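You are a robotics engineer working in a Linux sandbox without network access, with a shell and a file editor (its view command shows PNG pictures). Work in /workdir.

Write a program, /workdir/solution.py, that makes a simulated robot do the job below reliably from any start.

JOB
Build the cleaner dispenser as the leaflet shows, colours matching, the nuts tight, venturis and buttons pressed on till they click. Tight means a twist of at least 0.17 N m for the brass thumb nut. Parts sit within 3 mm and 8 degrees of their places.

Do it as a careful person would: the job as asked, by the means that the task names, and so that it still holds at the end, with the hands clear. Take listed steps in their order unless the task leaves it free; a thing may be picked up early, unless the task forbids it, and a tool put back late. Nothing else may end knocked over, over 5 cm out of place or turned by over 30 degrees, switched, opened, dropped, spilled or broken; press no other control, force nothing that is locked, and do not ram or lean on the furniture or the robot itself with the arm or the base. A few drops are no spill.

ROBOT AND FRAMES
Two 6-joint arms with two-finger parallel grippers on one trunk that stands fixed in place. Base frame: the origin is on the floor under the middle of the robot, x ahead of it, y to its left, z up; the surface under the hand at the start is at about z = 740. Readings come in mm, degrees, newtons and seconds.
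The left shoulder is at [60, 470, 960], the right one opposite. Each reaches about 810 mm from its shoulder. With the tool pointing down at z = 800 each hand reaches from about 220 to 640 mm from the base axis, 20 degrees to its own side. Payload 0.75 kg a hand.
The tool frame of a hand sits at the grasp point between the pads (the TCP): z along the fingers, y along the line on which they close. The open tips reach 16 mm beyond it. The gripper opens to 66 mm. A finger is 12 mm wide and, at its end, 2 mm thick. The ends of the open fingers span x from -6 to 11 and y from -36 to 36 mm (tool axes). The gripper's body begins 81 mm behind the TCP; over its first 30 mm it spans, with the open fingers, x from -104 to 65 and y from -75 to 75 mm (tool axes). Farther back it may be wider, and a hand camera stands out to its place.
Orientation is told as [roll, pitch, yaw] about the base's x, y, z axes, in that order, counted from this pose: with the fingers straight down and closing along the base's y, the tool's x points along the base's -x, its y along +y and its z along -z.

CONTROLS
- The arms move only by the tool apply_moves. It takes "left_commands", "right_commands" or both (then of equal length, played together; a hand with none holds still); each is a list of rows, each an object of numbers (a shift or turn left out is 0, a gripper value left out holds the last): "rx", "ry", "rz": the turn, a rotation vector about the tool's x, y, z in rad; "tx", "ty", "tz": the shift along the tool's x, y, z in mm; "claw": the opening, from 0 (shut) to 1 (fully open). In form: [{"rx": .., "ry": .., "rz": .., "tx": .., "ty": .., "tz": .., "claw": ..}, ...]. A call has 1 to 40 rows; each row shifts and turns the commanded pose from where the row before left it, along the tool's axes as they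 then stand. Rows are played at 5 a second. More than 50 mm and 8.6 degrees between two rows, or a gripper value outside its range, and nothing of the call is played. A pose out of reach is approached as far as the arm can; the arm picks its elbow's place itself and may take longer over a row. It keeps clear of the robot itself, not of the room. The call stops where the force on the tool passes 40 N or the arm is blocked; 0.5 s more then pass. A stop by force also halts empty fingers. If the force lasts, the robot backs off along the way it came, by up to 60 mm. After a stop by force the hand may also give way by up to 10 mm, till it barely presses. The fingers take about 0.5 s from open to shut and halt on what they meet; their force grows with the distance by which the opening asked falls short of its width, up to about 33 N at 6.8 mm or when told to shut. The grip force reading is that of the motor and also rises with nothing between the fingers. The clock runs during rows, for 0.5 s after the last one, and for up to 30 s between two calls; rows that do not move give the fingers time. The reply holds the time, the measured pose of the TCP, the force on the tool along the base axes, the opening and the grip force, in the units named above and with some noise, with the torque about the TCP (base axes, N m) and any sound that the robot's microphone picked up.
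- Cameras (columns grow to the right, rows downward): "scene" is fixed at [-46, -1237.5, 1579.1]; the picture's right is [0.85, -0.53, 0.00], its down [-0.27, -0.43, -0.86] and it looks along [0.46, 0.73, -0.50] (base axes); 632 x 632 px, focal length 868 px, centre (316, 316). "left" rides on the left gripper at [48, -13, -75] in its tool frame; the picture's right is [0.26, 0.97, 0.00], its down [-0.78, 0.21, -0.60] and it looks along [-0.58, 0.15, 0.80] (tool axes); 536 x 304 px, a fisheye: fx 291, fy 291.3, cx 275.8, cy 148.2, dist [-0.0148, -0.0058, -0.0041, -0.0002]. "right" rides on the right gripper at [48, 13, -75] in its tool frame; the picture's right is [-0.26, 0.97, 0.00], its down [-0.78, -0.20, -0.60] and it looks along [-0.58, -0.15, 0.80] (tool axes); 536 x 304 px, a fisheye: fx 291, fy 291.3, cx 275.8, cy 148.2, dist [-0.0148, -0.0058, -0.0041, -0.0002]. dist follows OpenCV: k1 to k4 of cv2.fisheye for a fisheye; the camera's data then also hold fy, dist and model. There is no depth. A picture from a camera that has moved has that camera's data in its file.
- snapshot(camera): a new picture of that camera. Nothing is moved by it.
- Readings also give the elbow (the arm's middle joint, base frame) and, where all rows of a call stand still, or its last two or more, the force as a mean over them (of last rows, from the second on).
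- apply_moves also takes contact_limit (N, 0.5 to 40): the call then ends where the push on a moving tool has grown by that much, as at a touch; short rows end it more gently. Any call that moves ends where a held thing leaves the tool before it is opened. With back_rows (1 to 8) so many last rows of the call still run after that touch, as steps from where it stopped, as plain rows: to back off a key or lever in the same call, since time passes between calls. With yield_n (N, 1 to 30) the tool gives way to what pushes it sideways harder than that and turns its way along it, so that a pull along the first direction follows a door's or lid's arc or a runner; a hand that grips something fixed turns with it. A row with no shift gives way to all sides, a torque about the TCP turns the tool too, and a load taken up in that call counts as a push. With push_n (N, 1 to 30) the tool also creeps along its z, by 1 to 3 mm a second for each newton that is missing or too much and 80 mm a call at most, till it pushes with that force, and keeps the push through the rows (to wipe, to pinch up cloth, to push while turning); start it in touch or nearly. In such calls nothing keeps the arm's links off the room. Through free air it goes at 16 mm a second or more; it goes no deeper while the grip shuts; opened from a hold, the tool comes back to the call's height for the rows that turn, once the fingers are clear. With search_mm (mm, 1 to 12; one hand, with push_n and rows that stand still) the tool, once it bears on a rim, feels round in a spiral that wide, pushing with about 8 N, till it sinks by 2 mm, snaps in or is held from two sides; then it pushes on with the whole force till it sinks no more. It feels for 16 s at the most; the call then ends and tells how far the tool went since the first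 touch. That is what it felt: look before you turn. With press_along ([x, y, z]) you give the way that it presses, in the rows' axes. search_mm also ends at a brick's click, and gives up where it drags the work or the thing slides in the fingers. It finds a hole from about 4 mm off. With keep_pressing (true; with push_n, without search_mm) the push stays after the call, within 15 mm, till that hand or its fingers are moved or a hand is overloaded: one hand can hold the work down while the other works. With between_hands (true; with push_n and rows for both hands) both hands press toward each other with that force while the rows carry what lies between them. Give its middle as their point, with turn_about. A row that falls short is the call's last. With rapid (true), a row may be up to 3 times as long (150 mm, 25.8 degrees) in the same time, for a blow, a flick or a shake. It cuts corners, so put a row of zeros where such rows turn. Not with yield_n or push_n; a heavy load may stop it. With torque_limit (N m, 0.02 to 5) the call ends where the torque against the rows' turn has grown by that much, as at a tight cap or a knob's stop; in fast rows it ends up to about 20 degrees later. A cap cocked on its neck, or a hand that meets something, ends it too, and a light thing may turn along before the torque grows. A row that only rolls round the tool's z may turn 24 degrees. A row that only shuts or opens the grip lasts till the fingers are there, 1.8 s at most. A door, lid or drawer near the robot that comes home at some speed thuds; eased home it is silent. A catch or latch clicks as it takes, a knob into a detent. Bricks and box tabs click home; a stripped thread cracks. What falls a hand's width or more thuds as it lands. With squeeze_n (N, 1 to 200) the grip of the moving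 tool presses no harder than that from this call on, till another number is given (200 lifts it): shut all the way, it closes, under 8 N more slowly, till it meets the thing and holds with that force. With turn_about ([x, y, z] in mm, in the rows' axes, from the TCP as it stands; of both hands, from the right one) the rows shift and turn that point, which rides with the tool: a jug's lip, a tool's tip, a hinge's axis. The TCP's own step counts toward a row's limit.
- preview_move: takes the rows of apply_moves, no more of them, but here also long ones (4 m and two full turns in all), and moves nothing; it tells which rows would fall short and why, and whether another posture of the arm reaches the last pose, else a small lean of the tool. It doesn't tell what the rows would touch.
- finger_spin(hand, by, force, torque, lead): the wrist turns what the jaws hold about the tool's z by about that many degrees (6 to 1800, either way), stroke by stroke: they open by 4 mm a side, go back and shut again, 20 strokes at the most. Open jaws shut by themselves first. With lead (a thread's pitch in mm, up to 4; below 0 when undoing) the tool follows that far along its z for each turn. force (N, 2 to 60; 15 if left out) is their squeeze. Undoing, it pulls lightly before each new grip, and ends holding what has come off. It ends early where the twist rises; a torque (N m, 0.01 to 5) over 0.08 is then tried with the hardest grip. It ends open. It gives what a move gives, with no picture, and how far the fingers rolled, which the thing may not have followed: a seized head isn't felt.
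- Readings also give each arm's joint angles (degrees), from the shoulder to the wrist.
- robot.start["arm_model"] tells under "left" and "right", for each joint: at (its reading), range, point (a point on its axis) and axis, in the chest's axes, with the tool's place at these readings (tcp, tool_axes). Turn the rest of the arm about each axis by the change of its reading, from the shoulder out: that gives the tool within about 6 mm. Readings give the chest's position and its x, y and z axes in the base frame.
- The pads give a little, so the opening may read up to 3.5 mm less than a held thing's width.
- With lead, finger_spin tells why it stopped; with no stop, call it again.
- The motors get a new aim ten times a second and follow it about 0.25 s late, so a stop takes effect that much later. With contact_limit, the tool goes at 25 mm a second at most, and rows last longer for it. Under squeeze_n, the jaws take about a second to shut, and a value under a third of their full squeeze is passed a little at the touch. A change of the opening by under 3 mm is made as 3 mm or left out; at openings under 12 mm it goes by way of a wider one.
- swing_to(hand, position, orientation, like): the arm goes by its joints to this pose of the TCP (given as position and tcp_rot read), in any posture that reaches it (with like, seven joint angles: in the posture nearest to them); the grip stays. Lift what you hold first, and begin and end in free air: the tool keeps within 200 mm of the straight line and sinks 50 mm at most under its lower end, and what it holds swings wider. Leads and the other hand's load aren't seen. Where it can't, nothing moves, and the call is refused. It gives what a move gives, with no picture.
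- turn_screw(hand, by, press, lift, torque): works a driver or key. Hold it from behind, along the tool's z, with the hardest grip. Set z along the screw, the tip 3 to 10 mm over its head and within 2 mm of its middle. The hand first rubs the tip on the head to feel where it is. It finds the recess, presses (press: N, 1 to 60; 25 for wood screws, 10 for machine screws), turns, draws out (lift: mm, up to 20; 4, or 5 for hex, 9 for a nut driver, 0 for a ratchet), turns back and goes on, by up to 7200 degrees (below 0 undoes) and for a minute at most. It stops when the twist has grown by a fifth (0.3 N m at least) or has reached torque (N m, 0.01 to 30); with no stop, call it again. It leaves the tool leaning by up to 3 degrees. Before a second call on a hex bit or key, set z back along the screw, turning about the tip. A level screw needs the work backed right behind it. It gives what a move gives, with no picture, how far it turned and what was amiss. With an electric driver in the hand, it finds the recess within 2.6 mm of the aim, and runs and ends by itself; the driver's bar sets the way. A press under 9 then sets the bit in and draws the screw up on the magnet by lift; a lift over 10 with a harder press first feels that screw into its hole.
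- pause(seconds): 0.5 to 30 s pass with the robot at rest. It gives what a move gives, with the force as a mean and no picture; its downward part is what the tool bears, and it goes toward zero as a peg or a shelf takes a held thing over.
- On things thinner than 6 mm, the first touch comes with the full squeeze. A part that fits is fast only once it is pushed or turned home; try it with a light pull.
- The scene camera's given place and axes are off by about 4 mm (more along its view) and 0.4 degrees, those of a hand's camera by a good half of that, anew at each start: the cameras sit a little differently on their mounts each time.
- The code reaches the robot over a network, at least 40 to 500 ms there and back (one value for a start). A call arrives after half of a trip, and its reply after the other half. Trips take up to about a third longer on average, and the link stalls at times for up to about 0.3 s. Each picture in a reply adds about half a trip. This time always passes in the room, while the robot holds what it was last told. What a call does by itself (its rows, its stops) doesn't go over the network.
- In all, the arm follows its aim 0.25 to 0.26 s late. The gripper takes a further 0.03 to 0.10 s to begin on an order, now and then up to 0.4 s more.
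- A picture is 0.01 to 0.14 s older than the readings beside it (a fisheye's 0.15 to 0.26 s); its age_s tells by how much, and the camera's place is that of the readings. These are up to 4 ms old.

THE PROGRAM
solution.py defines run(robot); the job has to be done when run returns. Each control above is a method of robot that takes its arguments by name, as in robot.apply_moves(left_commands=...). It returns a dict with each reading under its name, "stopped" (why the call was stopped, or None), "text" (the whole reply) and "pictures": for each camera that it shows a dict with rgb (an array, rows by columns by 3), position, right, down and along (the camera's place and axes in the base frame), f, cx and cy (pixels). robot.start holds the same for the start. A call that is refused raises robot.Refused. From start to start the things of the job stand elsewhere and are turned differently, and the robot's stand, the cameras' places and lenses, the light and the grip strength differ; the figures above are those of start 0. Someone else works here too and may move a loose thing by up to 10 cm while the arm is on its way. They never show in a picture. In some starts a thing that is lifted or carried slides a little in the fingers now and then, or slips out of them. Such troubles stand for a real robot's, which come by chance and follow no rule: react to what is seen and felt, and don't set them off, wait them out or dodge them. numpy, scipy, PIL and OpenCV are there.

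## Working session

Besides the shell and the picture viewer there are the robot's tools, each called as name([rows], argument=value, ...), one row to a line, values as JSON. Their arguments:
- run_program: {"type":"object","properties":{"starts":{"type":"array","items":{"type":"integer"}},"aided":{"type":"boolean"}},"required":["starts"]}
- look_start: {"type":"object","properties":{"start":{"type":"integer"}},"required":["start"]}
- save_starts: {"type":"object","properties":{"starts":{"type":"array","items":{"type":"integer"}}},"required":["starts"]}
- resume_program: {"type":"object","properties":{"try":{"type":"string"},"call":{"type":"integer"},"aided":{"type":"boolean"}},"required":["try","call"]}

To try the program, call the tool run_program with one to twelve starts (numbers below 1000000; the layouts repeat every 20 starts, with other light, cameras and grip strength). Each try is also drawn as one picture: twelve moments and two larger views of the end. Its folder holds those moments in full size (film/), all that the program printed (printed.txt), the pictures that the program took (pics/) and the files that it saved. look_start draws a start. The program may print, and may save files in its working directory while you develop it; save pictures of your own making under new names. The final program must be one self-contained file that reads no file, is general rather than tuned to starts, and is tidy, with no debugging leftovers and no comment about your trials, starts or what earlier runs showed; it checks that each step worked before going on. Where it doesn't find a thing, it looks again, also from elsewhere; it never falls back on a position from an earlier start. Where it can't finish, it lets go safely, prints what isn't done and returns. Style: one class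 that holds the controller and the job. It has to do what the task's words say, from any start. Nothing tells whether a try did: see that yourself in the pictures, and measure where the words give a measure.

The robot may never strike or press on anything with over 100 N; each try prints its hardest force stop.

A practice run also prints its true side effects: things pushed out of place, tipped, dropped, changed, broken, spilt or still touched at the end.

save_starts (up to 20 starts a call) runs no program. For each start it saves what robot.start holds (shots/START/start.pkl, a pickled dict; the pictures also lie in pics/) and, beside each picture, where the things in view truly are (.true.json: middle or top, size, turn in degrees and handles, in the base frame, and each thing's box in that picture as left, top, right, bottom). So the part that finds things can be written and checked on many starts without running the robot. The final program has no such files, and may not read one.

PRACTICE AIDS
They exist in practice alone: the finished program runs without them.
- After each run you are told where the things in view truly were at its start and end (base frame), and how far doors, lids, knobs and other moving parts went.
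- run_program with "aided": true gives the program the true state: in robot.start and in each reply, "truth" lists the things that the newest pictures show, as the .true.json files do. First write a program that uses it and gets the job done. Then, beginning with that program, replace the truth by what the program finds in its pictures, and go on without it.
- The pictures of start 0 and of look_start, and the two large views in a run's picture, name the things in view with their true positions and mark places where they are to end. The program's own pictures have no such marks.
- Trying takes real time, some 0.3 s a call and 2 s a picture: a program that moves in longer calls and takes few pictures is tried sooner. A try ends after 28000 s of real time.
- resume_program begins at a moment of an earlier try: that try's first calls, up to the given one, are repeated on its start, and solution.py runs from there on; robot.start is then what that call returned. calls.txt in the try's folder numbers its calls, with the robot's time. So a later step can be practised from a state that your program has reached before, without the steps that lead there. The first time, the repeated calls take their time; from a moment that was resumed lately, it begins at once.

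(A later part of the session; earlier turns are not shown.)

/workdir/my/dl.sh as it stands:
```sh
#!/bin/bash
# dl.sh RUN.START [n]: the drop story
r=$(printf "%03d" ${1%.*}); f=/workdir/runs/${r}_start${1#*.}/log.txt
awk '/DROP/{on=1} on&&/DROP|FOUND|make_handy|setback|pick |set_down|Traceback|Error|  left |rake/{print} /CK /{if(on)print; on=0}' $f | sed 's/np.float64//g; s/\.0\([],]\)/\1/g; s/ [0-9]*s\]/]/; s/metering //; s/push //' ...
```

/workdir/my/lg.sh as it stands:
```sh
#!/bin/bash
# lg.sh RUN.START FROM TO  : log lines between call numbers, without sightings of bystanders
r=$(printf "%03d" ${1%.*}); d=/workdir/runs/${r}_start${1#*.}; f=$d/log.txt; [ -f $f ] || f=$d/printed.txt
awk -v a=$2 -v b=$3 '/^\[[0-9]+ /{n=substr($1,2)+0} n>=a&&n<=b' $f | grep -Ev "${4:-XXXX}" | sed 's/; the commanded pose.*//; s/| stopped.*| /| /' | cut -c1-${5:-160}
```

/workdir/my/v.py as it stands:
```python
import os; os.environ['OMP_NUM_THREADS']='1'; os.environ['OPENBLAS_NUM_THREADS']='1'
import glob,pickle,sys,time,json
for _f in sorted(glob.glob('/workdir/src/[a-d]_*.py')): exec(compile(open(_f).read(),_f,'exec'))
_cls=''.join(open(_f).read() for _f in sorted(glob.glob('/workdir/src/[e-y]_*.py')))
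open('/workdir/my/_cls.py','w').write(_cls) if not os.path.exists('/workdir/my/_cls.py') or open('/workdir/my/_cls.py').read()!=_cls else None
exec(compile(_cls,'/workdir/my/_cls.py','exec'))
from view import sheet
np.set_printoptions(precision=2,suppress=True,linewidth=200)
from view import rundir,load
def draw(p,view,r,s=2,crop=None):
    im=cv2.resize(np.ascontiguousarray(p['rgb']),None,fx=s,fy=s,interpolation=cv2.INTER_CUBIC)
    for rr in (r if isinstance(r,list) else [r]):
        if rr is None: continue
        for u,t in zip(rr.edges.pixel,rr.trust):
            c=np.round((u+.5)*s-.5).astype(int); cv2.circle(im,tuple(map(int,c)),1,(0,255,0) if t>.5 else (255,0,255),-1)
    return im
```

```bash
cd /workdir; cat my/dev.py; cat src/d_arm.py
```

```text
"""dev harness: logging, checkpoints, truth comparison"""
from v import *
import traceback,copy
class Proxy:
    def __init__(s,robot,n=0): s._r=robot; s.n=n; s.start=robot.start; s.Refused=robot.Refused; s.truth={}; s.t=0
    def __getattr__(s,name):
        f=getattr(s._r,name)
        def g(**k):
            s.n+=1; r=f(**k); s.t=r.get('time',s.t)
            if name!='snapshot': s.last=r
            if r.get('truth'): s.truth=r['truth']
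            return r
        return g
def r1(x): return np.round(np.asarray(x,float),1).tolist()
def ps(F): return r1(np.r_[F[:3,3],heading(F[:3,0]),angle_between(F[:3,2],UP)])
class Dev(Assembler):
    pics=None; verbose=1
    def log(s,*a): print(f'[{s.robot.n} {s.robot.t:.0f}s]',*a,flush=True)
    def call(s,control,**k):
        r=super().call(control,**k)
        odd=[l for l in r['text'].split('\n') if any(w in l.lower() for w in('snap ','click','sound','thud','crack','stopped','left the','reach','heard','sank','roll','twist'))]
        if odd or r['stopped']: s.log(control,'|',r['stopped'],'|',' / '.join(odd)[:400])
        if control=='snapshot': s._p=r['pictures'][k['camera']]
        return r
    def look(s,arm):
        v=super().look(arm); v.rec=dict(s._p,cam=arm.hand,tag=str(s.robot.n),C=s.camera(arm),mount=arm.mount,opening=arm.opening,balance=v.balance,angles=arm.angles,fits=[],things=[(t.kind,t.colour,s.place_of(t)) for t in s.known()]); v.rec['png']=cv2.imencode('.png',np.asarray(v.rec.pop('rgb')))[1]; s.pics.append(v.rec); return v
    def measure(s,view,thing,*a):
        b=s.place_of(thing); bt=s.tool(view.arm); r=super().measure(view,thing,*a)
        if r: view.rec['fits'].append((r.edges.pixel,r.trust)); view.rec['C']=s.camera(view.arm)
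        if s.verbose>1 and not(s._surveying and getattr(s,'_adopting',0)==0): 
            c=lambda T,F:carry(inverse(T)@F,thing.solid.middle)
            s.log('  see',len(s.pics)-1,thing.kind,thing.colour,None if r is None else (round(r.quality,2),round(r.support),round(r.surprise,1)),'d(tool)',r1(c(s.tool(view.arm),s.place_of(thing))-c(bt,b)))
        return r
    _surveying=False
    def survey(s,*a):
        s._surveying=True
        try: super().survey(*a)
        finally: s._surveying=False; s.log('  surveyed to pic',len(s.pics),'missing',[t.kind+' '+t.colour for t in s.things if t.frame is None])
    def adopt(s,*a):
        s._adopting=1
        try: super().adopt(*a)
        finally: s._adopting=0
    def pick(s,arm,thing,grasp):
        s.log('pick',arm.hand,thing.kind,thing.colour,ps(s.place_of(thing)),'tilt',grasp.tilt,'w',grasp.width,'cost',round(grasp.cost,1)); super().pick(arm,thing,grasp); s.log('  held',arm.opening,'pt',r1(carry(thing.frame,grasp.point)))
    def drag_chassis(s,g,goal):
        s.log('drag',[round(angle_between(x[:3,2],-UP)) for _,x in g],ps(s.chassis.frame),'->',ps(goal)); super().drag_chassis(g,goal); s.log('  dragged',ps(s.chassis.frame))
    def play_together(s,aims):
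        r=super().play_together(aims); s.log('    pulled',[(r1(carry(s.tool(a),PAD)),a.opening,s.robot.last[a.hand+'_contact_force']) for a in s.arms]); return r
    def rake(s,arm,t,pull,*a): s.log('rake',t.kind,ps(t.frame),r1(pull)); super().rake(arm,t,pull,*a)
    def lift_off(s,arm): s.verbose>2 and s.log('    lift from',r1(carry(s.tool(arm),FINGERTIP)),s.robot.last[arm.hand+'_contact_force']); super().lift_off(arm)
    def find_chassis(s,arm): super().find_chassis(arm); s.log('  found',ps(s.chassis.frame))
    def set_down(s,arm,place): s.log('set_down',ps(place)); t=arm.held; super().set_down(arm,place); s.log('  lies',t.frame is not None and ps(t.frame))
    _seat=None
    def rel(s,t):
        o=s.off_seat(t,s._seat); q=s._seat[:3,:3]
        return r1(np.r_[q@o[:3,3],np.degrees(q@pose_twist(o)[3:])])
    def over_seat(s,arm,seat,h):
        if s._seat is None or abs(s._seat[2,3]-seat[2,3])>.1 or np.linalg.norm((s._seat-seat)[:2,3])>3 or np.abs(s._seat-seat)[:3,:3].max()>.01: s._seat=seat
        return super().over_seat(arm,seat,h)
    def settle(s,arm,goal,learning=0.0):
        a0=arm.angles; want=s.angles_for(arm,goal,a0); r=super().settle(arm,goal,learning); d=lambda x:np.degrees(x).round(2)
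        if s.verbose>2: print('      trav',d(want-a0),'miss',d(arm.angles-want),'lag',d(arm.lag))
        if s.verbose>1: s.log('    settle miss',r1(-s.miss(arm,goal,PAD)),*(('rel',s.rel(arm.held)) if arm.held and s._seat is not None else ()))
        return r
    def swing(s,arm,aim,**k):
        r=super().swing(arm,aim,**k)
        if s._twisting: s._tz+=(arm.torque[2],)
        if s._pressing: s.log('    press',r1(s.tool(arm)[:3,3]-s._p0),s.robot.last[arm.hand+'_contact_force'])
        return r
    _pressing=False
    def press_home(s,arm):
        s._pressing=True; s._p0=s.tool(arm)[:3,3]
        try: return super().press_home(arm)
        finally: s._pressing=False
    def leave_seated(s,arm,seat):
        t=arm.held; s._seat=seat; s.log('  leaving',s.rel(t))
        try: super().leave_seated(arm,seat)
        finally: s.log('  left',t.kind,t.colour,t.frame is not None and s.rel(t)); s._seat=None
    def play_aims(s,arm,aims,**k):
        r=super().play_aims(arm,aims,**k)
        if 'torque_limit' in k: s.log('    turned to',r1(np.degrees(arm.angles[5])),'lim',k['torque_limit'],'Tz',arm.torque[2],'open',arm.opening,'in tool',r1(carry(inverse(s.tool(arm))@s.place_of(s._nut),9*UP)),s.robot.last[arm.hand+'_contact_force'])
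        return r
    _twisting=False; _tz=()
    def grip_nut(s,arm,nut,deg):
        s._nut=nut; super().grip_nut(arm,nut,deg); s._tz=(); s.log('    nut',r1(nut.frame[:3,3]),'chassis',ps(s.chassis.frame),'in tool',r1(carry(inverse(s.tool(arm))@s.place_of(nut),9*UP)))
    def persist(s,step,*a):
        name=step.__name__+''.join('_'+str(getattr(x,'hand',x)) for x in a if not isinstance(x,list))
        s.log('STEP',name); r=super().persist(step,*a); s.save(name); return r
    def seek(s,t):
        if t.frame is None: s.log('seek',t.kind,t.colour,t.last is not None and r1(t.last))
        super().seek(t)
    def lose(s,t):
        if t.frame is not None: s.log('  lose',t.kind,t.colour,ps(s.place_of(t)),'pic',len(s.pics)-1)
        super().lose(t)
    def feel_in(s,arm):
        b=s.rel(arm.held); super().feel_in(arm); s.log('    feel_in',b,'->',s.rel(arm.held))
    def recover(s):
        if sys.exc_info()[0] not in (None,RuntimeError): traceback.print_exc(file=sys.stdout)
        s.log('RECOVER',[(a.hand,a.opening,a.held and a.held.kind) for a in s.arms],'pic',len(s.pics)); super().recover()
    def save(s,name):
        st={k:v for k,v in vars(s).items() if k not in('robot','pics','_p','_nut')}
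        pickle.dump((s.robot.n,st),open(f'ck_{name}.pkl','wb')); s.log('CK',name,'pic',len(s.pics))
    def truth(s,*kinds):
        for t in s.robot.truth if isinstance(s.robot.truth,list) else []:
            if any(k in t['name'] for k in kinds): print('     T',t['name'],t['centre'],t.get('foot_top_z'),t.get('yaw'),t.get('tilt'))
def begin(robot,ck=None,cls=Dev):
    if ck is None: J=cls(Proxy(robot))
    else:
        n,st=pickle.load(open(rundir(ck[0])+f'/ck_{ck[1]}.pkl','rb')); J=cls.__new__(cls); J.__dict__.update(st); J.robot=Proxy(robot,n)
        for t in J.things: t.solid=solid_of(t.kind,t.colour,'seated' if t.fitted or getattr(t,'seated',0) else 'loose'); t.__dict__.setdefault('last',None); t.__dict__.setdefault('seated',t.fitted)
    J.pics=[]; return J
def guarded(J,f):
    t0=time.time(); out=sys.stdout; sys.stdout=open('log.txt','w')
    try: f()
    except Exception: traceback.print_exc(file=sys.stdout)
    J.log('real',round(time.time()-t0),'cpu',round(time.process_time()),'MB',__import__('resource').getrusage(0).ru_maxrss//1024)
    sys.stdout.close(); sys.stdout=out; L=open('log.txt').read().split('\n'); print(sum(l.startswith('setback') for l in L),'setbacks;',*[l[:90] for l in L if l.startswith(('Stopped','The disp','Traceback'))])
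    pickle.dump(dict(pics=J.pics,start=J.robot.start),open('dev.pkl','wb'))
# ---------------------------------------------------------------- arms

JOINTS = [0, 1, 3, 4, 5, 6]
STIFFNESS = np.array([43.0, 265.0, 227.0, 10.0, 37.0, 10.4])
FRICTION = np.radians([0.24, 0.8, 0.5, 0.12, 0.15, 0.38])
LEAST_STEP = np.radians([0.04, 0.05, 0.08, 0.1, 0.1, 0.15])
WRIST = 200.0
REACH, ARM_LENGTH, LOWEST_ELBOW = 597.0, 606.0, 79.0
STAND_FRONT, STAND_TOP = 182.0, 900.0
HAND_BOXES = np.array([[(-35, -75, -220), (35, 75, -81)], [(-104, -28, -130), (0, 28, -81)], [(33, -30, -100), (66, 30, -67)]], float)
HAND_CORNERS = np.array([corner for box in HAND_BOXES for corner in product(*box.T)])
HAND_SKIN = np.vstack([skin_of(box.mean(0), np.ptp(box, axis=0) / 2, np.zeros(3, bool), 20) for box in HAND_BOXES])
FULL_OPENING = 66.0
CALIBRATION_VIEWS = [(300, 5, 0, 0), (240, 10, 35, 0), (220, 25, -15, 35), (200, 15, 25, -45), (190, 30, 40, 0)]
OFFSETS, STAND, MOUNT, PLAY = (slice(k, k + 6) for k in (0, 6, 12, 18))
ARM_DOUBT = np.r_[np.radians([1.5, 1.5, 2, 2.5, 2.5, 2.5]), [1.0] * 3, [0.002] * 3,
                  [1.5, 1.5, 2.5], [0.005] * 3, [0.5] * 3, [0.002] * 3]


def read_pose(reply, hand):
    return pose(tool_axes(reply[hand + "_tcp_rot"]), reply[hand + "_position"])


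def make_arm(start, hand, slot):
    model = start["arm_model"][hand]
    chest = np.array([0.0, 0.0, round(start["chest position"][2])])
    points = np.array(model["point"])[JOINTS] + chest
    tool = pose(Rotation.from_matrix(np.transpose(model["tool_axes"])).as_matrix(), model["tcp"] + chest)
    mount = inverse(read_pose(start, hand)) @ make_view(start["pictures"][hand]).read
    home, side = np.radians(model["at"])[JOINTS], 1 if hand == "left" else -1
    return SimpleNamespace(
        hand=hand, side=side, slot=slot, home=home, points=points, axes=unit(np.array(model["axis"])[JOINTS]), home_tool=tool, shoulder=points[1],
        parked=pose(leaning(-20 * side, 0), [320, 430 * side, 950]), mount=mount, offsets=np.zeros(6), stand=np.eye(4), play=np.eye(4),
        angles=home, aim=home, opening=FULL_OPENING, held=None, grasp=None, balance=np.zeros(3),
        lag=np.radians([0, 0.5, 0.1, 0, 0, 0]), friction=FRICTION.copy(), margin=0.0)


def links(arm, angles):
    """The tool's pose, and each joint's axis and a point on it."""
    frame, axes, points = np.eye(4), np.empty((6, 3)), np.empty((6, 3))
    for k in range(6):
        axes[k], points[k] = frame[:3, :3] @ arm.axes[k], carry(frame, arm.points[k])
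        rotation = turn(arm.axes[k] * (angles[k] - arm.home[k]))
        frame = frame @ pose(rotation, arm.points[k] - rotation @ arm.points[k])
    return frame @ arm.home_tool, axes, points


def solve_angles(arm, tool, angles):
    for _ in range(40):
        frame, axes, points = links(arm, angles)
        miss = np.r_[tool[:3, 3] - frame[:3, 3], 300 * turn_vector(tool[:3, :3] @ frame[:3, :3].T)]
        if np.linalg.norm(miss) < 0.003:
            break
        slopes = np.vstack([np.cross(axes, frame[:3, 3] - points).T, 300 * axes.T])
        step = np.linalg.solve(slopes.T @ slopes + 4 * np.eye(6), slopes.T @ miss)
        angles = angles + step * min(1, 0.3 / np.abs(step).max())
    return angles


def joint_sag(arm, angles, force=(0, 0, 0)):
    """How far each joint's aim must lead it to bear the arm and to exert a force at the fingers."""
    tool, axes, points = links(arm, angles)
    loads = [(2, 7.85 * UP, (points[1] + 2 * points[2]) / 3), (3, 7.26 * UP, (points[2] + points[4]) / 2),
             (6, 9.32 * UP, points[5] + tool[:3, :3] @ [-8, 0, -25]), (6, force, carry(tool, [3, 0, 12]))]
    torque = sum((np.arange(6) < count) * (axes * np.cross(place - points, load)).sum(1) for count, load, place in loads)
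    return torque / 1000 / STIFFNESS


def wrist_of(tool):
    return tool[:3, 3] - WRIST * tool[:3, 2]


def stretch(arm, tool):
    return float(np.linalg.norm(wrist_of(tool) - arm.shoulder))


def within_reach(arm, tool):
    """Whether the shoulder's and the wrist's joints allow a pose, and the hand is clear of the robot's stand."""
    outward, length = wrist_of(tool) - arm.shoulder, stretch(arm, tool)
    if length > REACH - 4 - arm.margin:
        return False
    slope, bend = angle_between(outward, UP), np.degrees(np.arccos(length / ARM_LENGTH))
    lean = np.degrees(np.arctan2(tool[:2, 2] @ unit(outward[:2]), -tool[2, 2]))
    corners = carry(tool, HAND_CORNERS)
    return (slope - bend < LOWEST_ELBOW + np.degrees(arm.offsets[1]) - arm.margin / 5 and slope + bend + lean < 168 - arm.margin
            and not ((corners[:, 0] < STAND_FRONT + arm.margin) & (corners[:, 2] < STAND_TOP)).any())


def bearing(arm, point):
    return heading(np.asarray(point)[:2] - arm.shoulder[:2])


def leaning(azimuth, tilt):
    """The tool's axes with the fingers down, leaning by tilt toward azimuth and closing across it."""
    return about_z(azimuth) @ turn([0, -np.radians(tilt), 0]) @ FINGERS_DOWN


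def drawn_in(arm, tool):
    """The pose shifted toward the shoulder, if it is out of reach."""
    outward = wrist_of(tool) - arm.shoulder
    return shift(*-unit(outward) * max(0.0, np.linalg.norm(outward) - REACH - 3)) @ tool


def between(start, end, step, degrees):
    """Poses from start to end, the wrist going straight."""
    rotation = turn_vector(end[:3, :3] @ start[:3, :3].T)
    length = max(np.linalg.norm(end[:3, 3] - start[:3, 3]) / step, np.degrees(np.linalg.norm(rotation)) / degrees)
    path = []
    for share in np.linspace(0, 1, int(length) + 2)[1:]:
        axes = turn(rotation * share) @ start[:3, :3]
        path.append(pose(axes, (1 - share) * wrist_of(start) + share * wrist_of(end) + WRIST * axes[:, 2]))
    return path


def rows_between(start, end):
    step = pose_twist(inverse(start) @ end)
    count = int(max(np.linalg.norm(step[:3]) / 49, np.degrees(np.linalg.norm(step[3:])) / 8.4)) + 1
    return [dict(zip(("tx", "ty", "tz", "rx", "ry", "rz"),
                     map(float, np.r_[turn(-step[3:] * k / count) @ step[:3], step[3:]] / count))) for k in range(count)]


def rows_for(arm, aims, rest):
    frames = [links(arm, aim)[0] for aim in [arm.aim] + aims]
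    return [row for start, end in zip(frames, frames[1:]) for row in rows_between(start, end)] + [{"tx": 0.0} for _ in range(rest)]


def sense_of(travel):
    """Which way each joint slides; 0 where it should stay."""
    return np.sign(travel) * np.clip(np.abs(travel) / LEAST_STEP - 1, 0, 1)


def aim_for(arm, angles, sense, force=(0, 0, 0)):
    return angles + joint_sag(arm, angles, force) + arm.lag + arm.friction * sense


def pressing_aim(arm, angles, force):
    """The aim with which the fingers press down with a force, over and above the joints' friction."""
    load = joint_sag(arm, angles, -1.1 * force * UP) - joint_sag(arm, angles)
    return aim_for(arm, angles, np.clip(load / arm.friction, -1, 1)) + load


def raised(arm, tool, height, at):
    """A pose higher up, leaning out about a point of the tool, so that no joint sticks on the way down."""
    point = carry(tool, at)
    lean = turn(about_z(bearing(arm, point)) @ [0, -np.radians(0.13 * height), 0])
    return pose(lean, point + height * UP - lean @ point) @ tool


def viewpoint(arm, point, distance, tilt=0.0, swerve=0.0, spin=0.0, sight=26.0):
    """A tool pose within reach from which the camera sees a point between the open fingers."""
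    line = np.array([-np.sin(np.radians(sight)), 0, np.cos(np.radians(sight))])
    for farther, lean in product((0, 40, 80, 120), np.arange(tilt, 50, 2.5)):
        axes = leaning(bearing(arm, point) + swerve, lean) @ about_z(spin)
        tool = pose(axes, point - axes @ ((distance + farther) * line + arm.mount[:3, 3] * [1, 0, 1]))
        if within_reach(arm, tool):
            break
    return drawn_in(arm, tool)


def upright_angles(arm, tool):
    """A first guess of the joints for a pose, elbow up and wrist unwound."""
    azimuth = bearing(arm, wrist_of(tool))
    return np.radians([-arm.side * azimuth, 20, 65, 0, 80, arm.side * wrap(heading(tool[:3, 1]) - 90 - azimuth)])
```

```bash
cd /workdir; grep -n "DROP" runs/056_start*/log.txt | cut -c1-110; awk '/DROP spring/{on=1} on{print} /CK /{on=0}' runs/056_start108/log.txt | grep -v "see\|settle miss" | cut -c1-150 | head -70
```

```text
runs/056_start100/log.txt:138:[223 367s] DROP venturi white 5/18 [327.1, 144.4, 848.6]
runs/056_start100/log.txt:241:[362 569s] DROP tip purple 8/23 [536.3, 133.3, 825.2]
runs/056_start100/log.txt:337:[486 766s] DROP piston red 8/16 [441.6, 70.5, 842.5]
runs/056_start100/log.txt:734:[1155 1830s] DROP button green 9/19 [425.9, -225.5, 833.8]
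runs/056_start101/log.txt:192:[300 553s] DROP tip purple 15/27 [419.1, 98.8, 857.1]
runs/056_start101/log.txt:292:[415 792s] DROP tip orange 5/25 [622.9, 224.0, 819.2]
runs/056_start106/log.txt:128:[198 349s] DROP venturi white 3/21 [356.7, 211.6, 844.6]
runs/056_start106/log.txt:199:[295 499s] DROP tip orange 10/24 [502.8, 93.0, 827.8]
runs/056_start106/log.txt:303:[433 720s] DROP piston green 6/19 [547.0, 58.9, 832.1]
runs/056_start106/log.txt:533:[792 1352s] DROP nut brass 8/16 [425.4, -163.5, 821.0]
runs/056_start106/log.txt:624:[982 1687s] DROP spring wire 5/16 [381.2, -187.5, 853.4]
runs/056_start106/log.txt:736:[1130 1919s] DROP button blue 10/17 [398.4, -64.6, 846.2]
runs/056_start108/log.txt:108:[186 325s] DROP venturi white 3/25 [560.5, 374.5, 846.7]
runs/056_start108/log.txt:143:[230 385s] DROP venturi white 3/18 [344.3, 195.4, 844.4]
runs/056_start108/log.txt:217:[332 526s] DROP tip purple 9/28 [590.6, 203.3, 858.5]
runs/056_start108/log.txt:356:[523 820s] DROP piston green 9/18 [427.8, 26.7, 834.3]
runs/056_start108/log.txt:635:[1009 1639s] DROP spring wire 9/17 [383.4, -42.9, 841.2]
runs/056_start108/log.txt:976:[1427 2321s] DROP button green 5/16 [464.9, -230.1, 823.5]
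runs/056_start109/log.txt:210:[326 520s] DROP tip orange 10/25 [491.9, 71.3, 856.1]
runs/056_start109/log.txt:323:[478 758s] DROP piston green 5/16 [485.5, 39.5, 831.1]
runs/056_start109/log.txt:502:[769 1245s] DROP nut brass 3/16 [547.6, -240.4, 795.7]
runs/056_start109/log.txt:612:[991 1620s] DROP spring wire 6/13 [338.2, -163.8, 840.2]
runs/056_start109/log.txt:723:[1141 1842s] DROP button green 4/15 [397.9, -268.2, 831.4]
runs/056_start119/log.txt:93:[150 290s] DROP venturi white 9/18 [326.7, 83.1, 848.1]
runs/056_start119/log.txt:288:[410 726s] DROP piston red 7/15 [406.1, 103.5, 842.2]
runs/056_start119/log.txt:356:[502 883s] DROP piston blue 6/20 [525.2, 201.8, 829.3]
runs/056_start119/log.txt:655:[1033 1827s] DROP spring wire 5/18 [448.3, -219.4, 819.0]
runs/056_start119/log.txt:713:[1120 1948s] DROP button red 10/18 [371.6, -62.6, 859.8]
runs/056_start119/log.txt:834:[1261 2222s] DROP button blue 6/17 [481.3, -148.5, 827.2]
[1009 1639s] DROP spring wire 9/17 [383.4, -42.9, 841.2]
setback: the held thing left the tool
[1010 1641s] RECOVER [('left', 66.0, None), ('right', 0.0, 'spring')] pic 147
[1011 1642s]   lose spring wire [383.2, -40.7, 814.3, 18.2, 5.0] pic 146
[1016 1650s] FOUND spring wire [478.7, -68.5, 740.0, -0.0, 0.0] pic 148 truth ('return spring', [480.0, -71.0, 748.0], 90)
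[1016 1650s]   lose spring wire [478.7, -68.5, 740.0, -0.0, 0.0] pic 148
[1018 1654s] FOUND spring wire [474.7, -75.3, 747.6, -128.0, 90.7] pic 149 truth ('return spring', [480.0, -71.0, 748.0], 90)
[1018 1654s] pick right spring wire [386.6, -343.7, 740.0, 0.0, 0.0] tilt 8 w 16.4 cost 0.6
[1026 1666s]   held 15.2 pt [2.8, 0.0, 11.4]
[1043 1686s]   leaving [-0.4, -0.4, 0.3, -0.1, 0.0, -0.0]
[1048 1692s]   left spring wire [-0.1, 1.0, 0.2, 1.1, 0.1, -0.0]
[1048 1692s] CK install_spring_wire_-68.0 pic 153
```

```bash
cd /workdir; my/lg.sh 56.108 1049 1420 "see|settle miss" 150 | head -90; my/dl.sh 56.106 60 | sed -n '/DROP nut/,/CK/p'; my/dl.sh 56.109 60 | sed -n '/DROP nut/,/DROP button/p'
```

```text
[1056 1704s]   held 15.8 pt [2.3, 0.0, 12.2]
[1076 1725s]   leaving [0.1, 0.2, -0.3, 0.0, 0.2, 0.1]
[1081 1731s]   left spring wire [-0.2, 0.6, 0.0, 1.3, 0.2, 0.0]
[1081 1731s] CK install_spring_wire_0.0 pic 156
[1081 1731s] STEP install_spring_wire_68.0
[1081 1731s] make_handy spring [474.7, -75.3, 747.6, -128.0, 90.7]
[1081 1731s] pick right spring wire [474.7, -75.3, 747.6, -128.0, 90.7] tilt 95 w 16.4 cost 7.6
[1089 1751s]   held 15.8 pt [3.5, 0.0, 12.2]
[1089 1751s] set_down [444.1, -174.9, 748.5, -68.0, 90.7]
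[1096 1762s]   lose spring wire [442.0, -174.7, 740.0, -113.7, 0.0] pic 157
[1096 1762s]   lies False
[1098 1768s] FOUND spring wire [443.1, -175.7, 748.1, 121.8, 88.9] pic 158 truth ('return spring', [439.0, -169.0, 748.0], 90)
[1098 1768s]   lose spring wire [443.1, -175.7, 748.1, 121.8, 88.9] pic 158
[1100 1771s] FOUND spring wire [443.3, -175.4, 747.9, 117.6, 88.5] pic 159 truth ('return spring', [439.0, -169.0, 748.0], 90)
[1100 1771s] make_handy spring [443.3, -175.4, 747.9, 117.6, 88.5]
[1100 1771s] pick right spring wire [443.3, -175.4, 747.9, 117.6, 88.5] tilt 64 w 16.4 cost 28.1
[1108 1784s]   held 15.8 pt [2.8, 0.0, 12.6]
[1108 1784s] set_down [438.9, -167.1, 741.2, 118.0, 8.5]
[1115 1796s]   lose spring wire [441.4, -159.1, 740.0, 116.0, 0.0] pic 161
[1115 1796s]   lies False
[1117 1802s] FOUND spring wire [456.4, -187.8, 748.0, 111.7, 89.9] pic 162 truth ('return spring', [451.0, -182.0, 748.0], 90)
[1117 1802s]   lose spring wire [456.4, -187.8, 748.0, 111.7, 89.9] pic 162
[1119 1806s] FOUND spring wire [457.1, -187.1, 747.9, 121.9, 89.9] pic 163 truth ('return spring', [451.0, -182.0, 748.0], 90)
[1119 1806s] make_handy spring [457.1, -187.1, 747.9, 121.9, 89.9]
[1119 1806s] pick right spring wire [457.1, -187.1, 747.9, 121.9, 89.9] tilt 66 w 16.4 cost 31.3
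[1127 1819s]   held 15.8 pt [4.6, 0.0, 12.7]
[1127 1819s] set_down [452.5, -179.3, 741.4, 120.6, 9.9]
[1134 1832s]   lose spring wire [454.6, -171.3, 740.0, 118.6, 0.0] pic 165
[1134 1832s]   lies False
[1136 1838s] FOUND spring wire [471.6, -198.8, 748.7, -55.6, 91.7] pic 166 truth ('return spring', [466.0, -193.0, 748.0], 90)
[1136 1838s]   lose spring wire [471.6, -198.8, 748.7, -55.6, 91.7] pic 166
[1138 1842s] FOUND spring wire [472.6, -198.5, 748.2, -50.1, 90.7] pic 167 truth ('return spring', [466.0, -193.0, 748.0], 90)
[1138 1842s] make_handy spring [472.6, -198.5, 748.2, -50.1, 90.7]
[1138 1842s] pick right spring wire [472.6, -198.5, 748.2, -50.1, 90.7] tilt -51 w 16.4 cost 25.0
[1146 1855s]   held 15.8 pt [4.6, 0.0, 13.6]
[1146 1855s] set_down [467.1, -191.5, 741.5, 128.1, 10.7]
[1153 1868s]   lose spring wire [466.5, -180.1, 740.0, 141.4, 0.0] pic 169
[1153 1868s]   lies False
[1155 1874s] FOUND spring wire [494.7, -203.2, 748.0, -10.8, 90.0] pic 170 truth ('return spring', [487.0, -199.0, 748.0], 90)
[1155 1874s]   lose spring wire [494.7, -203.2, 748.0, -10.8, 90.0] pic 170
[1157 1877s] FOUND spring wire [494.1, -203.6, 748.2, -48.0, 90.5] pic 171 truth ('return spring', [487.0, -199.0, 748.0], 90)
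[1157 1877s] make_handy spring [494.1, -203.6, 748.2, -48.0, 90.5]
[1157 1877s] pick right spring wire [494.1, -203.6, 748.2, -48.0, 90.5] tilt -50 w 16.4 cost 22.8
[1165 1890s]   held 15.8 pt [4.0, 0.0, 13.2]
[1165 1890s] set_down [488.0, -197.0, 741.5, 132.4, 10.5]
[1172 1903s]   lose spring wire [489.0, -184.5, 740.0, 129.9, 0.0] pic 173
[1172 1903s]   lies False
[1174 1909s] FOUND spring wire [509.6, -213.0, 748.1, -51.0, 90.3] pic 174 truth ('return spring', [502.0, -208.0, 748.0], 90)
[1174 1909s]   lose spring wire [509.6, -213.0, 748.1, -51.0, 90.3] pic 174
[1176 1912s] FOUND spring wire [508.4, -213.0, 748.4, -54.2, 90.6] pic 175 truth ('return spring', [502.0, -208.0, 748.0], 90)
[1176 1912s] make_handy spring [508.4, -213.0, 748.4, -54.2, 90.6]
[1176 1912s] pick right spring wire [508.4, -213.0, 748.4, -54.2, 90.6] tilt 87 w 16.4 cost 10.2
[1180 1924s]   lose spring wire [508.4, -213.0, 748.4, -54.2, 90.6] pic 176
setback: the spring is not where it was
[1180 1924s] RECOVER [('left', 66.0, None), ('right', 29.7, None)] pic 177
[1184 1933s] FOUND spring wire [508.1, -213.1, 748.5, -56.7, 90.4] pic 177 truth ('return spring', [502.0, -208.0, 748.0], 90)
[1184 1933s]   lose spring wire [508.1, -213.1, 748.5, -56.7, 90.4] pic 177
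[1186 1936s] FOUND spring wire [508.0, -213.2, 748.4, -57.7, 90.5] pic 178 truth ('return spring', [502.0, -208.0, 748.0], 90)
[1186 1936s] make_handy spring [508.0, -213.2, 748.4, -57.7, 90.5]
[1186 1936s] pick right spring wire [508.0, -213.2, 748.4, -57.7, 90.5] tilt 87 w 16.4 cost 10.2
[1194 1953s]   held 15.8 pt [3.3, 0.0, 11.6]
[1194 1953s] set_down [476.2, -218.8, 748.4, -57.7, 90.5]
[1201 1963s]   lose spring wire [475.4, -218.4, 740.0, -65.2, 0.0] pic 180
[1201 1963s]   lies False
[1203 1969s] FOUND spring wire [476.1, -219.0, 748.2, -50.3, 90.5] pic 181 truth ('return spring', [469.0, -214.0, 748.0], 90)
[1203 1969s]   lose spring wire [476.1, -219.0, 748.2, -50.3, 90.5] pic 181
[1205 1972s] FOUND spring wire [476.5, -218.5, 748.3, -51.8, 90.8] pic 182 truth ('return spring', [469.0, -214.0, 748.0], 90)
[1205 1972s] make_handy spring [476.5, -218.5, 748.3, -51.8, 90.8]
[1205 1972s] pick right spring wire [476.5, -218.5, 748.3, -51.8, 90.8] tilt -51 w 16.4 cost 23.4
[1213 1986s]   held 15.8 pt [5.1, 0.0, 13.1]
[1213 1986s] set_down [471.1, -211.4, 741.5, 127.5, 10.8]
[1220 1998s]   lose spring wire [470.6, -199.8, 740.0, 140.8, 0.0] pic 184
[1220 1998s]   lies False
[1224 2008s] FOUND spring wire [506.5, -212.4, 748.2, 144.7, 90.0] pic 186 truth ('return spring', [498.0, -208.0, 748.0], 90)
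[1224 2008s]   lose spring wire [506.5, -212.4, 748.2, 144.7, 90.0] pic 186
[1226 2011s] FOUND spring wire [507.0, -211.0, 747.9, 120.3, 89.8] pic 187 truth ('return spring', [498.0, -208.0, 748.0], 90)
[1226 2011s] make_handy spring [507.0, -211.0, 747.9, 120.3, 89.8]
[1226 2011s] pick right spring wire [507.0, -211.0, 747.9, 120.3, 89.8] tilt -38 w 16.4 cost 24.8
[1234 2024s]   held 15.8 pt [4.3, 0.0, 13.0]
[1234 2024s] set_down [500.2, -204.9, 741.4, 138.0, 9.8]
[1241 2037s]   lose spring wire [499.3, -193.9, 740.0, 151.7, 0.0] pic 189
[1241 2037s]   lies False
[1243 2042s] FOUND spring wire [520.3, -207.5, 748.1, -37.0, 90.2] pic 190 truth ('return spring', [512.0, -204.0, 748.0], 90)
[1243 2042s]   lose spring wire [520.3, -207.5, 748.1, -37.0, 90.2] pic 190
[1245 2046s] FOUND spring wire [521.1, -207.2, 747.9, -35.4, 90.7] pic 191 truth ('return spring', [512.0, -204.0, 748.0], 90)
[1245 2046s] make_handy spring [521.1, -207.2, 747.9, -35.4, 90.7]
[1245 2046s] pick right spring wire [521.1, -207.2, 747.9, -35.4, 90.7] tilt -39 w 16.4 cost 26.9
[1253 2059s]   held 15.8 pt [4.8, 0.0, 13.1]
[1253 2059s] set_down [514.2, -201.5, 741.5, 140.7, 10.7]
[1260 2072s]   lose spring wire [512.4, -190.1, 740.0, 139.1, 0.0] pic 193
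[792] DROP nut brass 8/16 [425.4, -163.5, 821]
setback: the held thing left the tool
[801] FOUND nut brass [525.9, -209.4, 740, -0, 0] pic 117 truth None
[801] FOUND button blue [567.9, -206, 740, 0, 0] pic 117 truth ('blue button', [553, -207, 749], 0)
[803] FOUND nut brass [525.6, -209.2, 740, 0, 0] pic 118 truth None
[803] pick right nut brass [525.6, -209.2, 740, 0, 0] tilt 0 w 24.0 cost 0.8
[827]   left nut brass [0.5, -0.4, 0.1, 0.4, 0.4, 0]
[943] CK install_nut_brass_110.0 pic 131
[769] DROP nut brass 3/16 [547.6, -240.4, 795.7]
setback: the held thing left the tool
[774] FOUND nut brass [589.8, -269.8, 740, -0, 0] pic 117 truth None
[776] FOUND nut brass [589.6, -270, 740, -0, 0] pic 118 truth None
[776] pick right nut brass [589.6, -270, 740, -0, 0] tilt 0 w 24.0 cost 0.8
[803]   left nut brass [0.9, -0.6, 0.1, 0.4, 0.4, 0]
[922] CK install_nut_brass_110.0 pic 131
[991] DROP spring wire 6/13 [338.2, -163.8, 840.2]
setback: the held thing left the tool
[1000] FOUND spring wire [315.1, -292, 748.1, 54.6, 89.6] pic 140 truth ('return spring', [318, -288, 748], 90)
[1002] FOUND spring wire [316.5, -290.1, 747.8, -140.1, 90.3] pic 141 truth ('return spring', [318, -288, 748], 90)
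[1002] make_handy spring [316.5, -290.1, 747.8, -140.1, 90.3]
[1002] pick right spring wire [316.5, -290.1, 747.8, -140.1, 90.3] tilt 86 w 16.4 cost 7.9
[1013] set_down [372.5, -247.7, 748.3, -50.1, 90.3]
[1022] FOUND spring wire [376.8, -244.4, 748.3, -49, 91] pic 144 truth ('return spring', [366, -242, 748], 90)
[1024] FOUND spring wire [376.7, -244.9, 748.4, -48.5, 90.9] pic 145 truth ('return spring', [366, -242, 748], 90)
[1024] make_handy spring [376.7, -244.9, 748.4, -48.5, 90.9]
[1024] pick right spring wire [376.7, -244.9, 748.4, -48.5, 90.9] tilt 63 w 16.4 cost 26.9
[1032] set_down [370.8, -238.2, 741.5, 131.5, 10.9]
[1041] FOUND spring wire [381.2, -236.4, 740, 0, 0] pic 148 truth ('return spring', [377, -242, 751], 180)
[1043] FOUND spring wire [381.3, -236, 740, -0, 0] pic 149 truth ('return spring', [377, -242, 751], 180)
[1043] pick right spring wire [381.3, -236, 740, -0, 0] tilt 0 w 16.4 cost 0.0
[1076]   left spring wire [-0.8, 0.2, 0.2, 0.7, 0.7, -0]
[1076] CK install_spring_wire_68.0 pic 153
[1141] DROP button green 4/15 [397.9, -268.2, 831.4]
```

```bash
cd /workdir; my/lg.sh 56.108 1119 1136 "XXXX" 150 | head -40; my/lg.sh 56.108 1260 1420 "see|settle miss" 130 | grep -v "lose\|lies" | head -40
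```

```text
[1119 1806s]   see 163 spring wire (0.63, 22, 0.1) d(tool) [1.1, 0.1, 0.3]
[1119 1806s] FOUND spring wire [457.1, -187.1, 747.9, 121.9, 89.9] pic 163 truth ('return spring', [451.0, -182.0, 748.0], 90)
[1119 1806s] make_handy spring [457.1, -187.1, 747.9, 121.9, 89.9]
[1119 1806s] pick right spring wire [457.1, -187.1, 747.9, 121.9, 89.9] tilt 66 w 16.4 cost 31.3
[1122 1814s]     settle miss [0.9, -0.4, 0.2]
[1123 1814s]   see 164 spring wire (0.5, 24, 0.9) d(tool) [0.1, -1.4, 0.5]
[1126 1817s]     settle miss [-0.7, 1.0, -0.0]
[1127 1819s]   held 15.8 pt [4.6, 0.0, 12.7]
[1127 1819s] set_down [452.5, -179.3, 741.4, 120.6, 9.9]
[1129 1824s]   see 165 spring wire (0.74, 22, 4.2) d(tool) [-1.4, 0.0, 0.6]
[1132 1828s]     settle miss [2.3, 7.6, 6.3]
[1134 1832s]   lose spring wire [454.6, -171.3, 740.0, 118.6, 0.0] pic 165
[1134 1832s]   lies False
[1134 1832s] seek spring wire [454.6, -171.3, 740.0]
[1136 1838s]   see 166 spring wire (0.6, 27, 0.7) d(tool) [3.1, 0.8, -1.2]
[1136 1838s] FOUND spring wire [471.6, -198.8, 748.7, -55.6, 91.7] pic 166 truth ('return spring', [466.0, -193.0, 748.0], 90)
[1136 1838s]   lose spring wire [471.6, -198.8, 748.7, -55.6, 91.7] pic 166
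[1262 2077s] FOUND spring wire [523.9, -188.9, 747.9, 171.9, 90.3] pic 194 truth ('return spring', [533.0, -195.0, 748.0], 90)
[1264 2080s] FOUND spring wire [524.1, -187.4, 748.0, 9.1, 89.9] pic 195 truth ('return spring', [533.0, -195.0, 748.0], 90)
[1264 2080s] make_handy spring [524.1, -187.4, 748.0, 9.1, 89.9]
[1264 2080s] pick right spring wire [524.1, -187.4, 748.0, 9.1, 89.9] tilt 90 w 21.5 cost 11.1
[1275 2100s]   held 21.1 pt [4.6, 0.0, 11.9]
[1275 2100s] set_down [491.8, -143.0, 748.2, -20.9, 89.9]
[1286 2118s] FOUND spring wire [509.2, -156.3, 748.1, 140.1, 89.4] pic 199 truth ('return spring', [500.0, -152.0, 748.0], 90)
[1288 2122s] FOUND spring wire [507.4, -155.9, 748.2, -43.4, 90.3] pic 200 truth ('return spring', [500.0, -152.0, 748.0], 90)
[1288 2122s] make_handy spring [507.4, -155.9, 748.2, -43.4, 90.3]
[1288 2122s] pick right spring wire [507.4, -155.9, 748.2, -43.4, 90.3] tilt -50 w 16.4 cost 23.1
[1296 2134s]   held 15.8 pt [4.7, 0.0, 13.5]
[1296 2134s] set_down [501.1, -149.4, 741.5, 134.8, 10.3]
[1307 2157s] FOUND spring wire [520.8, -168.0, 748.1, 134.9, 89.5] pic 204 truth ('return spring', [512.0, -164.0, 748.0], 90)
[1309 2160s] FOUND spring wire [517.3, -168.9, 748.1, -65.9, 90.1] pic 205 truth ('return spring', [512.0, -164.0, 748.0], 90)
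[1309 2160s] make_handy spring [517.3, -168.9, 748.1, -65.9, 90.1]
[1309 2160s] pick right spring wire [517.3, -168.9, 748.1, -65.9, 90.1] tilt 50 w 16.4 cost 23.6
[1317 2173s]   held 15.8 pt [2.7, 0.0, 13.1]
[1317 2173s] set_down [513.0, -161.0, 741.4, 118.9, 10.1]
setback: no way to take the spring
[1324 2186s] RECOVER [('left', 66.0, None), ('right', 29.7, None)] pic 208
[1328 2194s] FOUND spring wire [518.4, -156.8, 740.0, -0.0, 0.0] pic 208 truth ('return spring', [516.0, -160.0, 754.0], 175)
[1330 2197s] FOUND spring wire [518.8, -157.2, 740.0, 0.0, 0.0] pic 209 truth ('return spring', [516.0, -160.0, 754.0], 175)
[1330 2197s] pick right spring wire [518.8, -157.2, 740.0, 0.0, 0.0] tilt 0 w 16.4 cost 0.0
[1338 2208s]   held 15.2 pt [4.0, 0.0, 12.5]
[1355 2226s]   leaving [-0.3, 0.8, -0.5, 0.2, 0.1, -0.1]
[1360 2232s]   left spring wire [0.6, 0.4, -0.2, 1.3, -0.1, -0.0]
[1360 2232s] CK install_spring_wire_68.0 pic 213
[1360 2232s] STEP install_button_red_-68.0
[1360 2232s] pick right button red [514.3, -397.5, 739.9, -0.0, 0.0] tilt 8 w 30.7 cost 0.6
[1368 2245s]   held 29.7 pt [3.4, 0.0, 11.8]
[1381 2262s]     press [-0.7, -1.0, -0.8] [-1.1, -1.0, 14.4]
[1383 2264s] pause | None | heard: snap
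[1383 2264s]     press [-1.5, -2.3, -2.2] [0.6, 4.3, 22.1]
[1383 2264s]   leaving [2.0, -1.1, -0.2, -0.2, -0.8, -0.3]
[1388 2270s]   left button red [0.1, -0.2, 0.5, -0.4, -0.4, -0.0]
[1388 2270s] CK install_button_red_-68.0 pic 216
[1388 2270s] STEP install_button_blue_0.0
[1388 2270s] pick right button blue [537.6, -215.2, 740.0, -0.0, 0.0] tilt 0 w 30.7 cost 0.0
[1396 2281s]   held 30.0 pt [3.3, 0.0, 12.3]
[1409 2297s]     press [0.1, -0.7, -0.7] [2.4, 4.3, 15.6]
```

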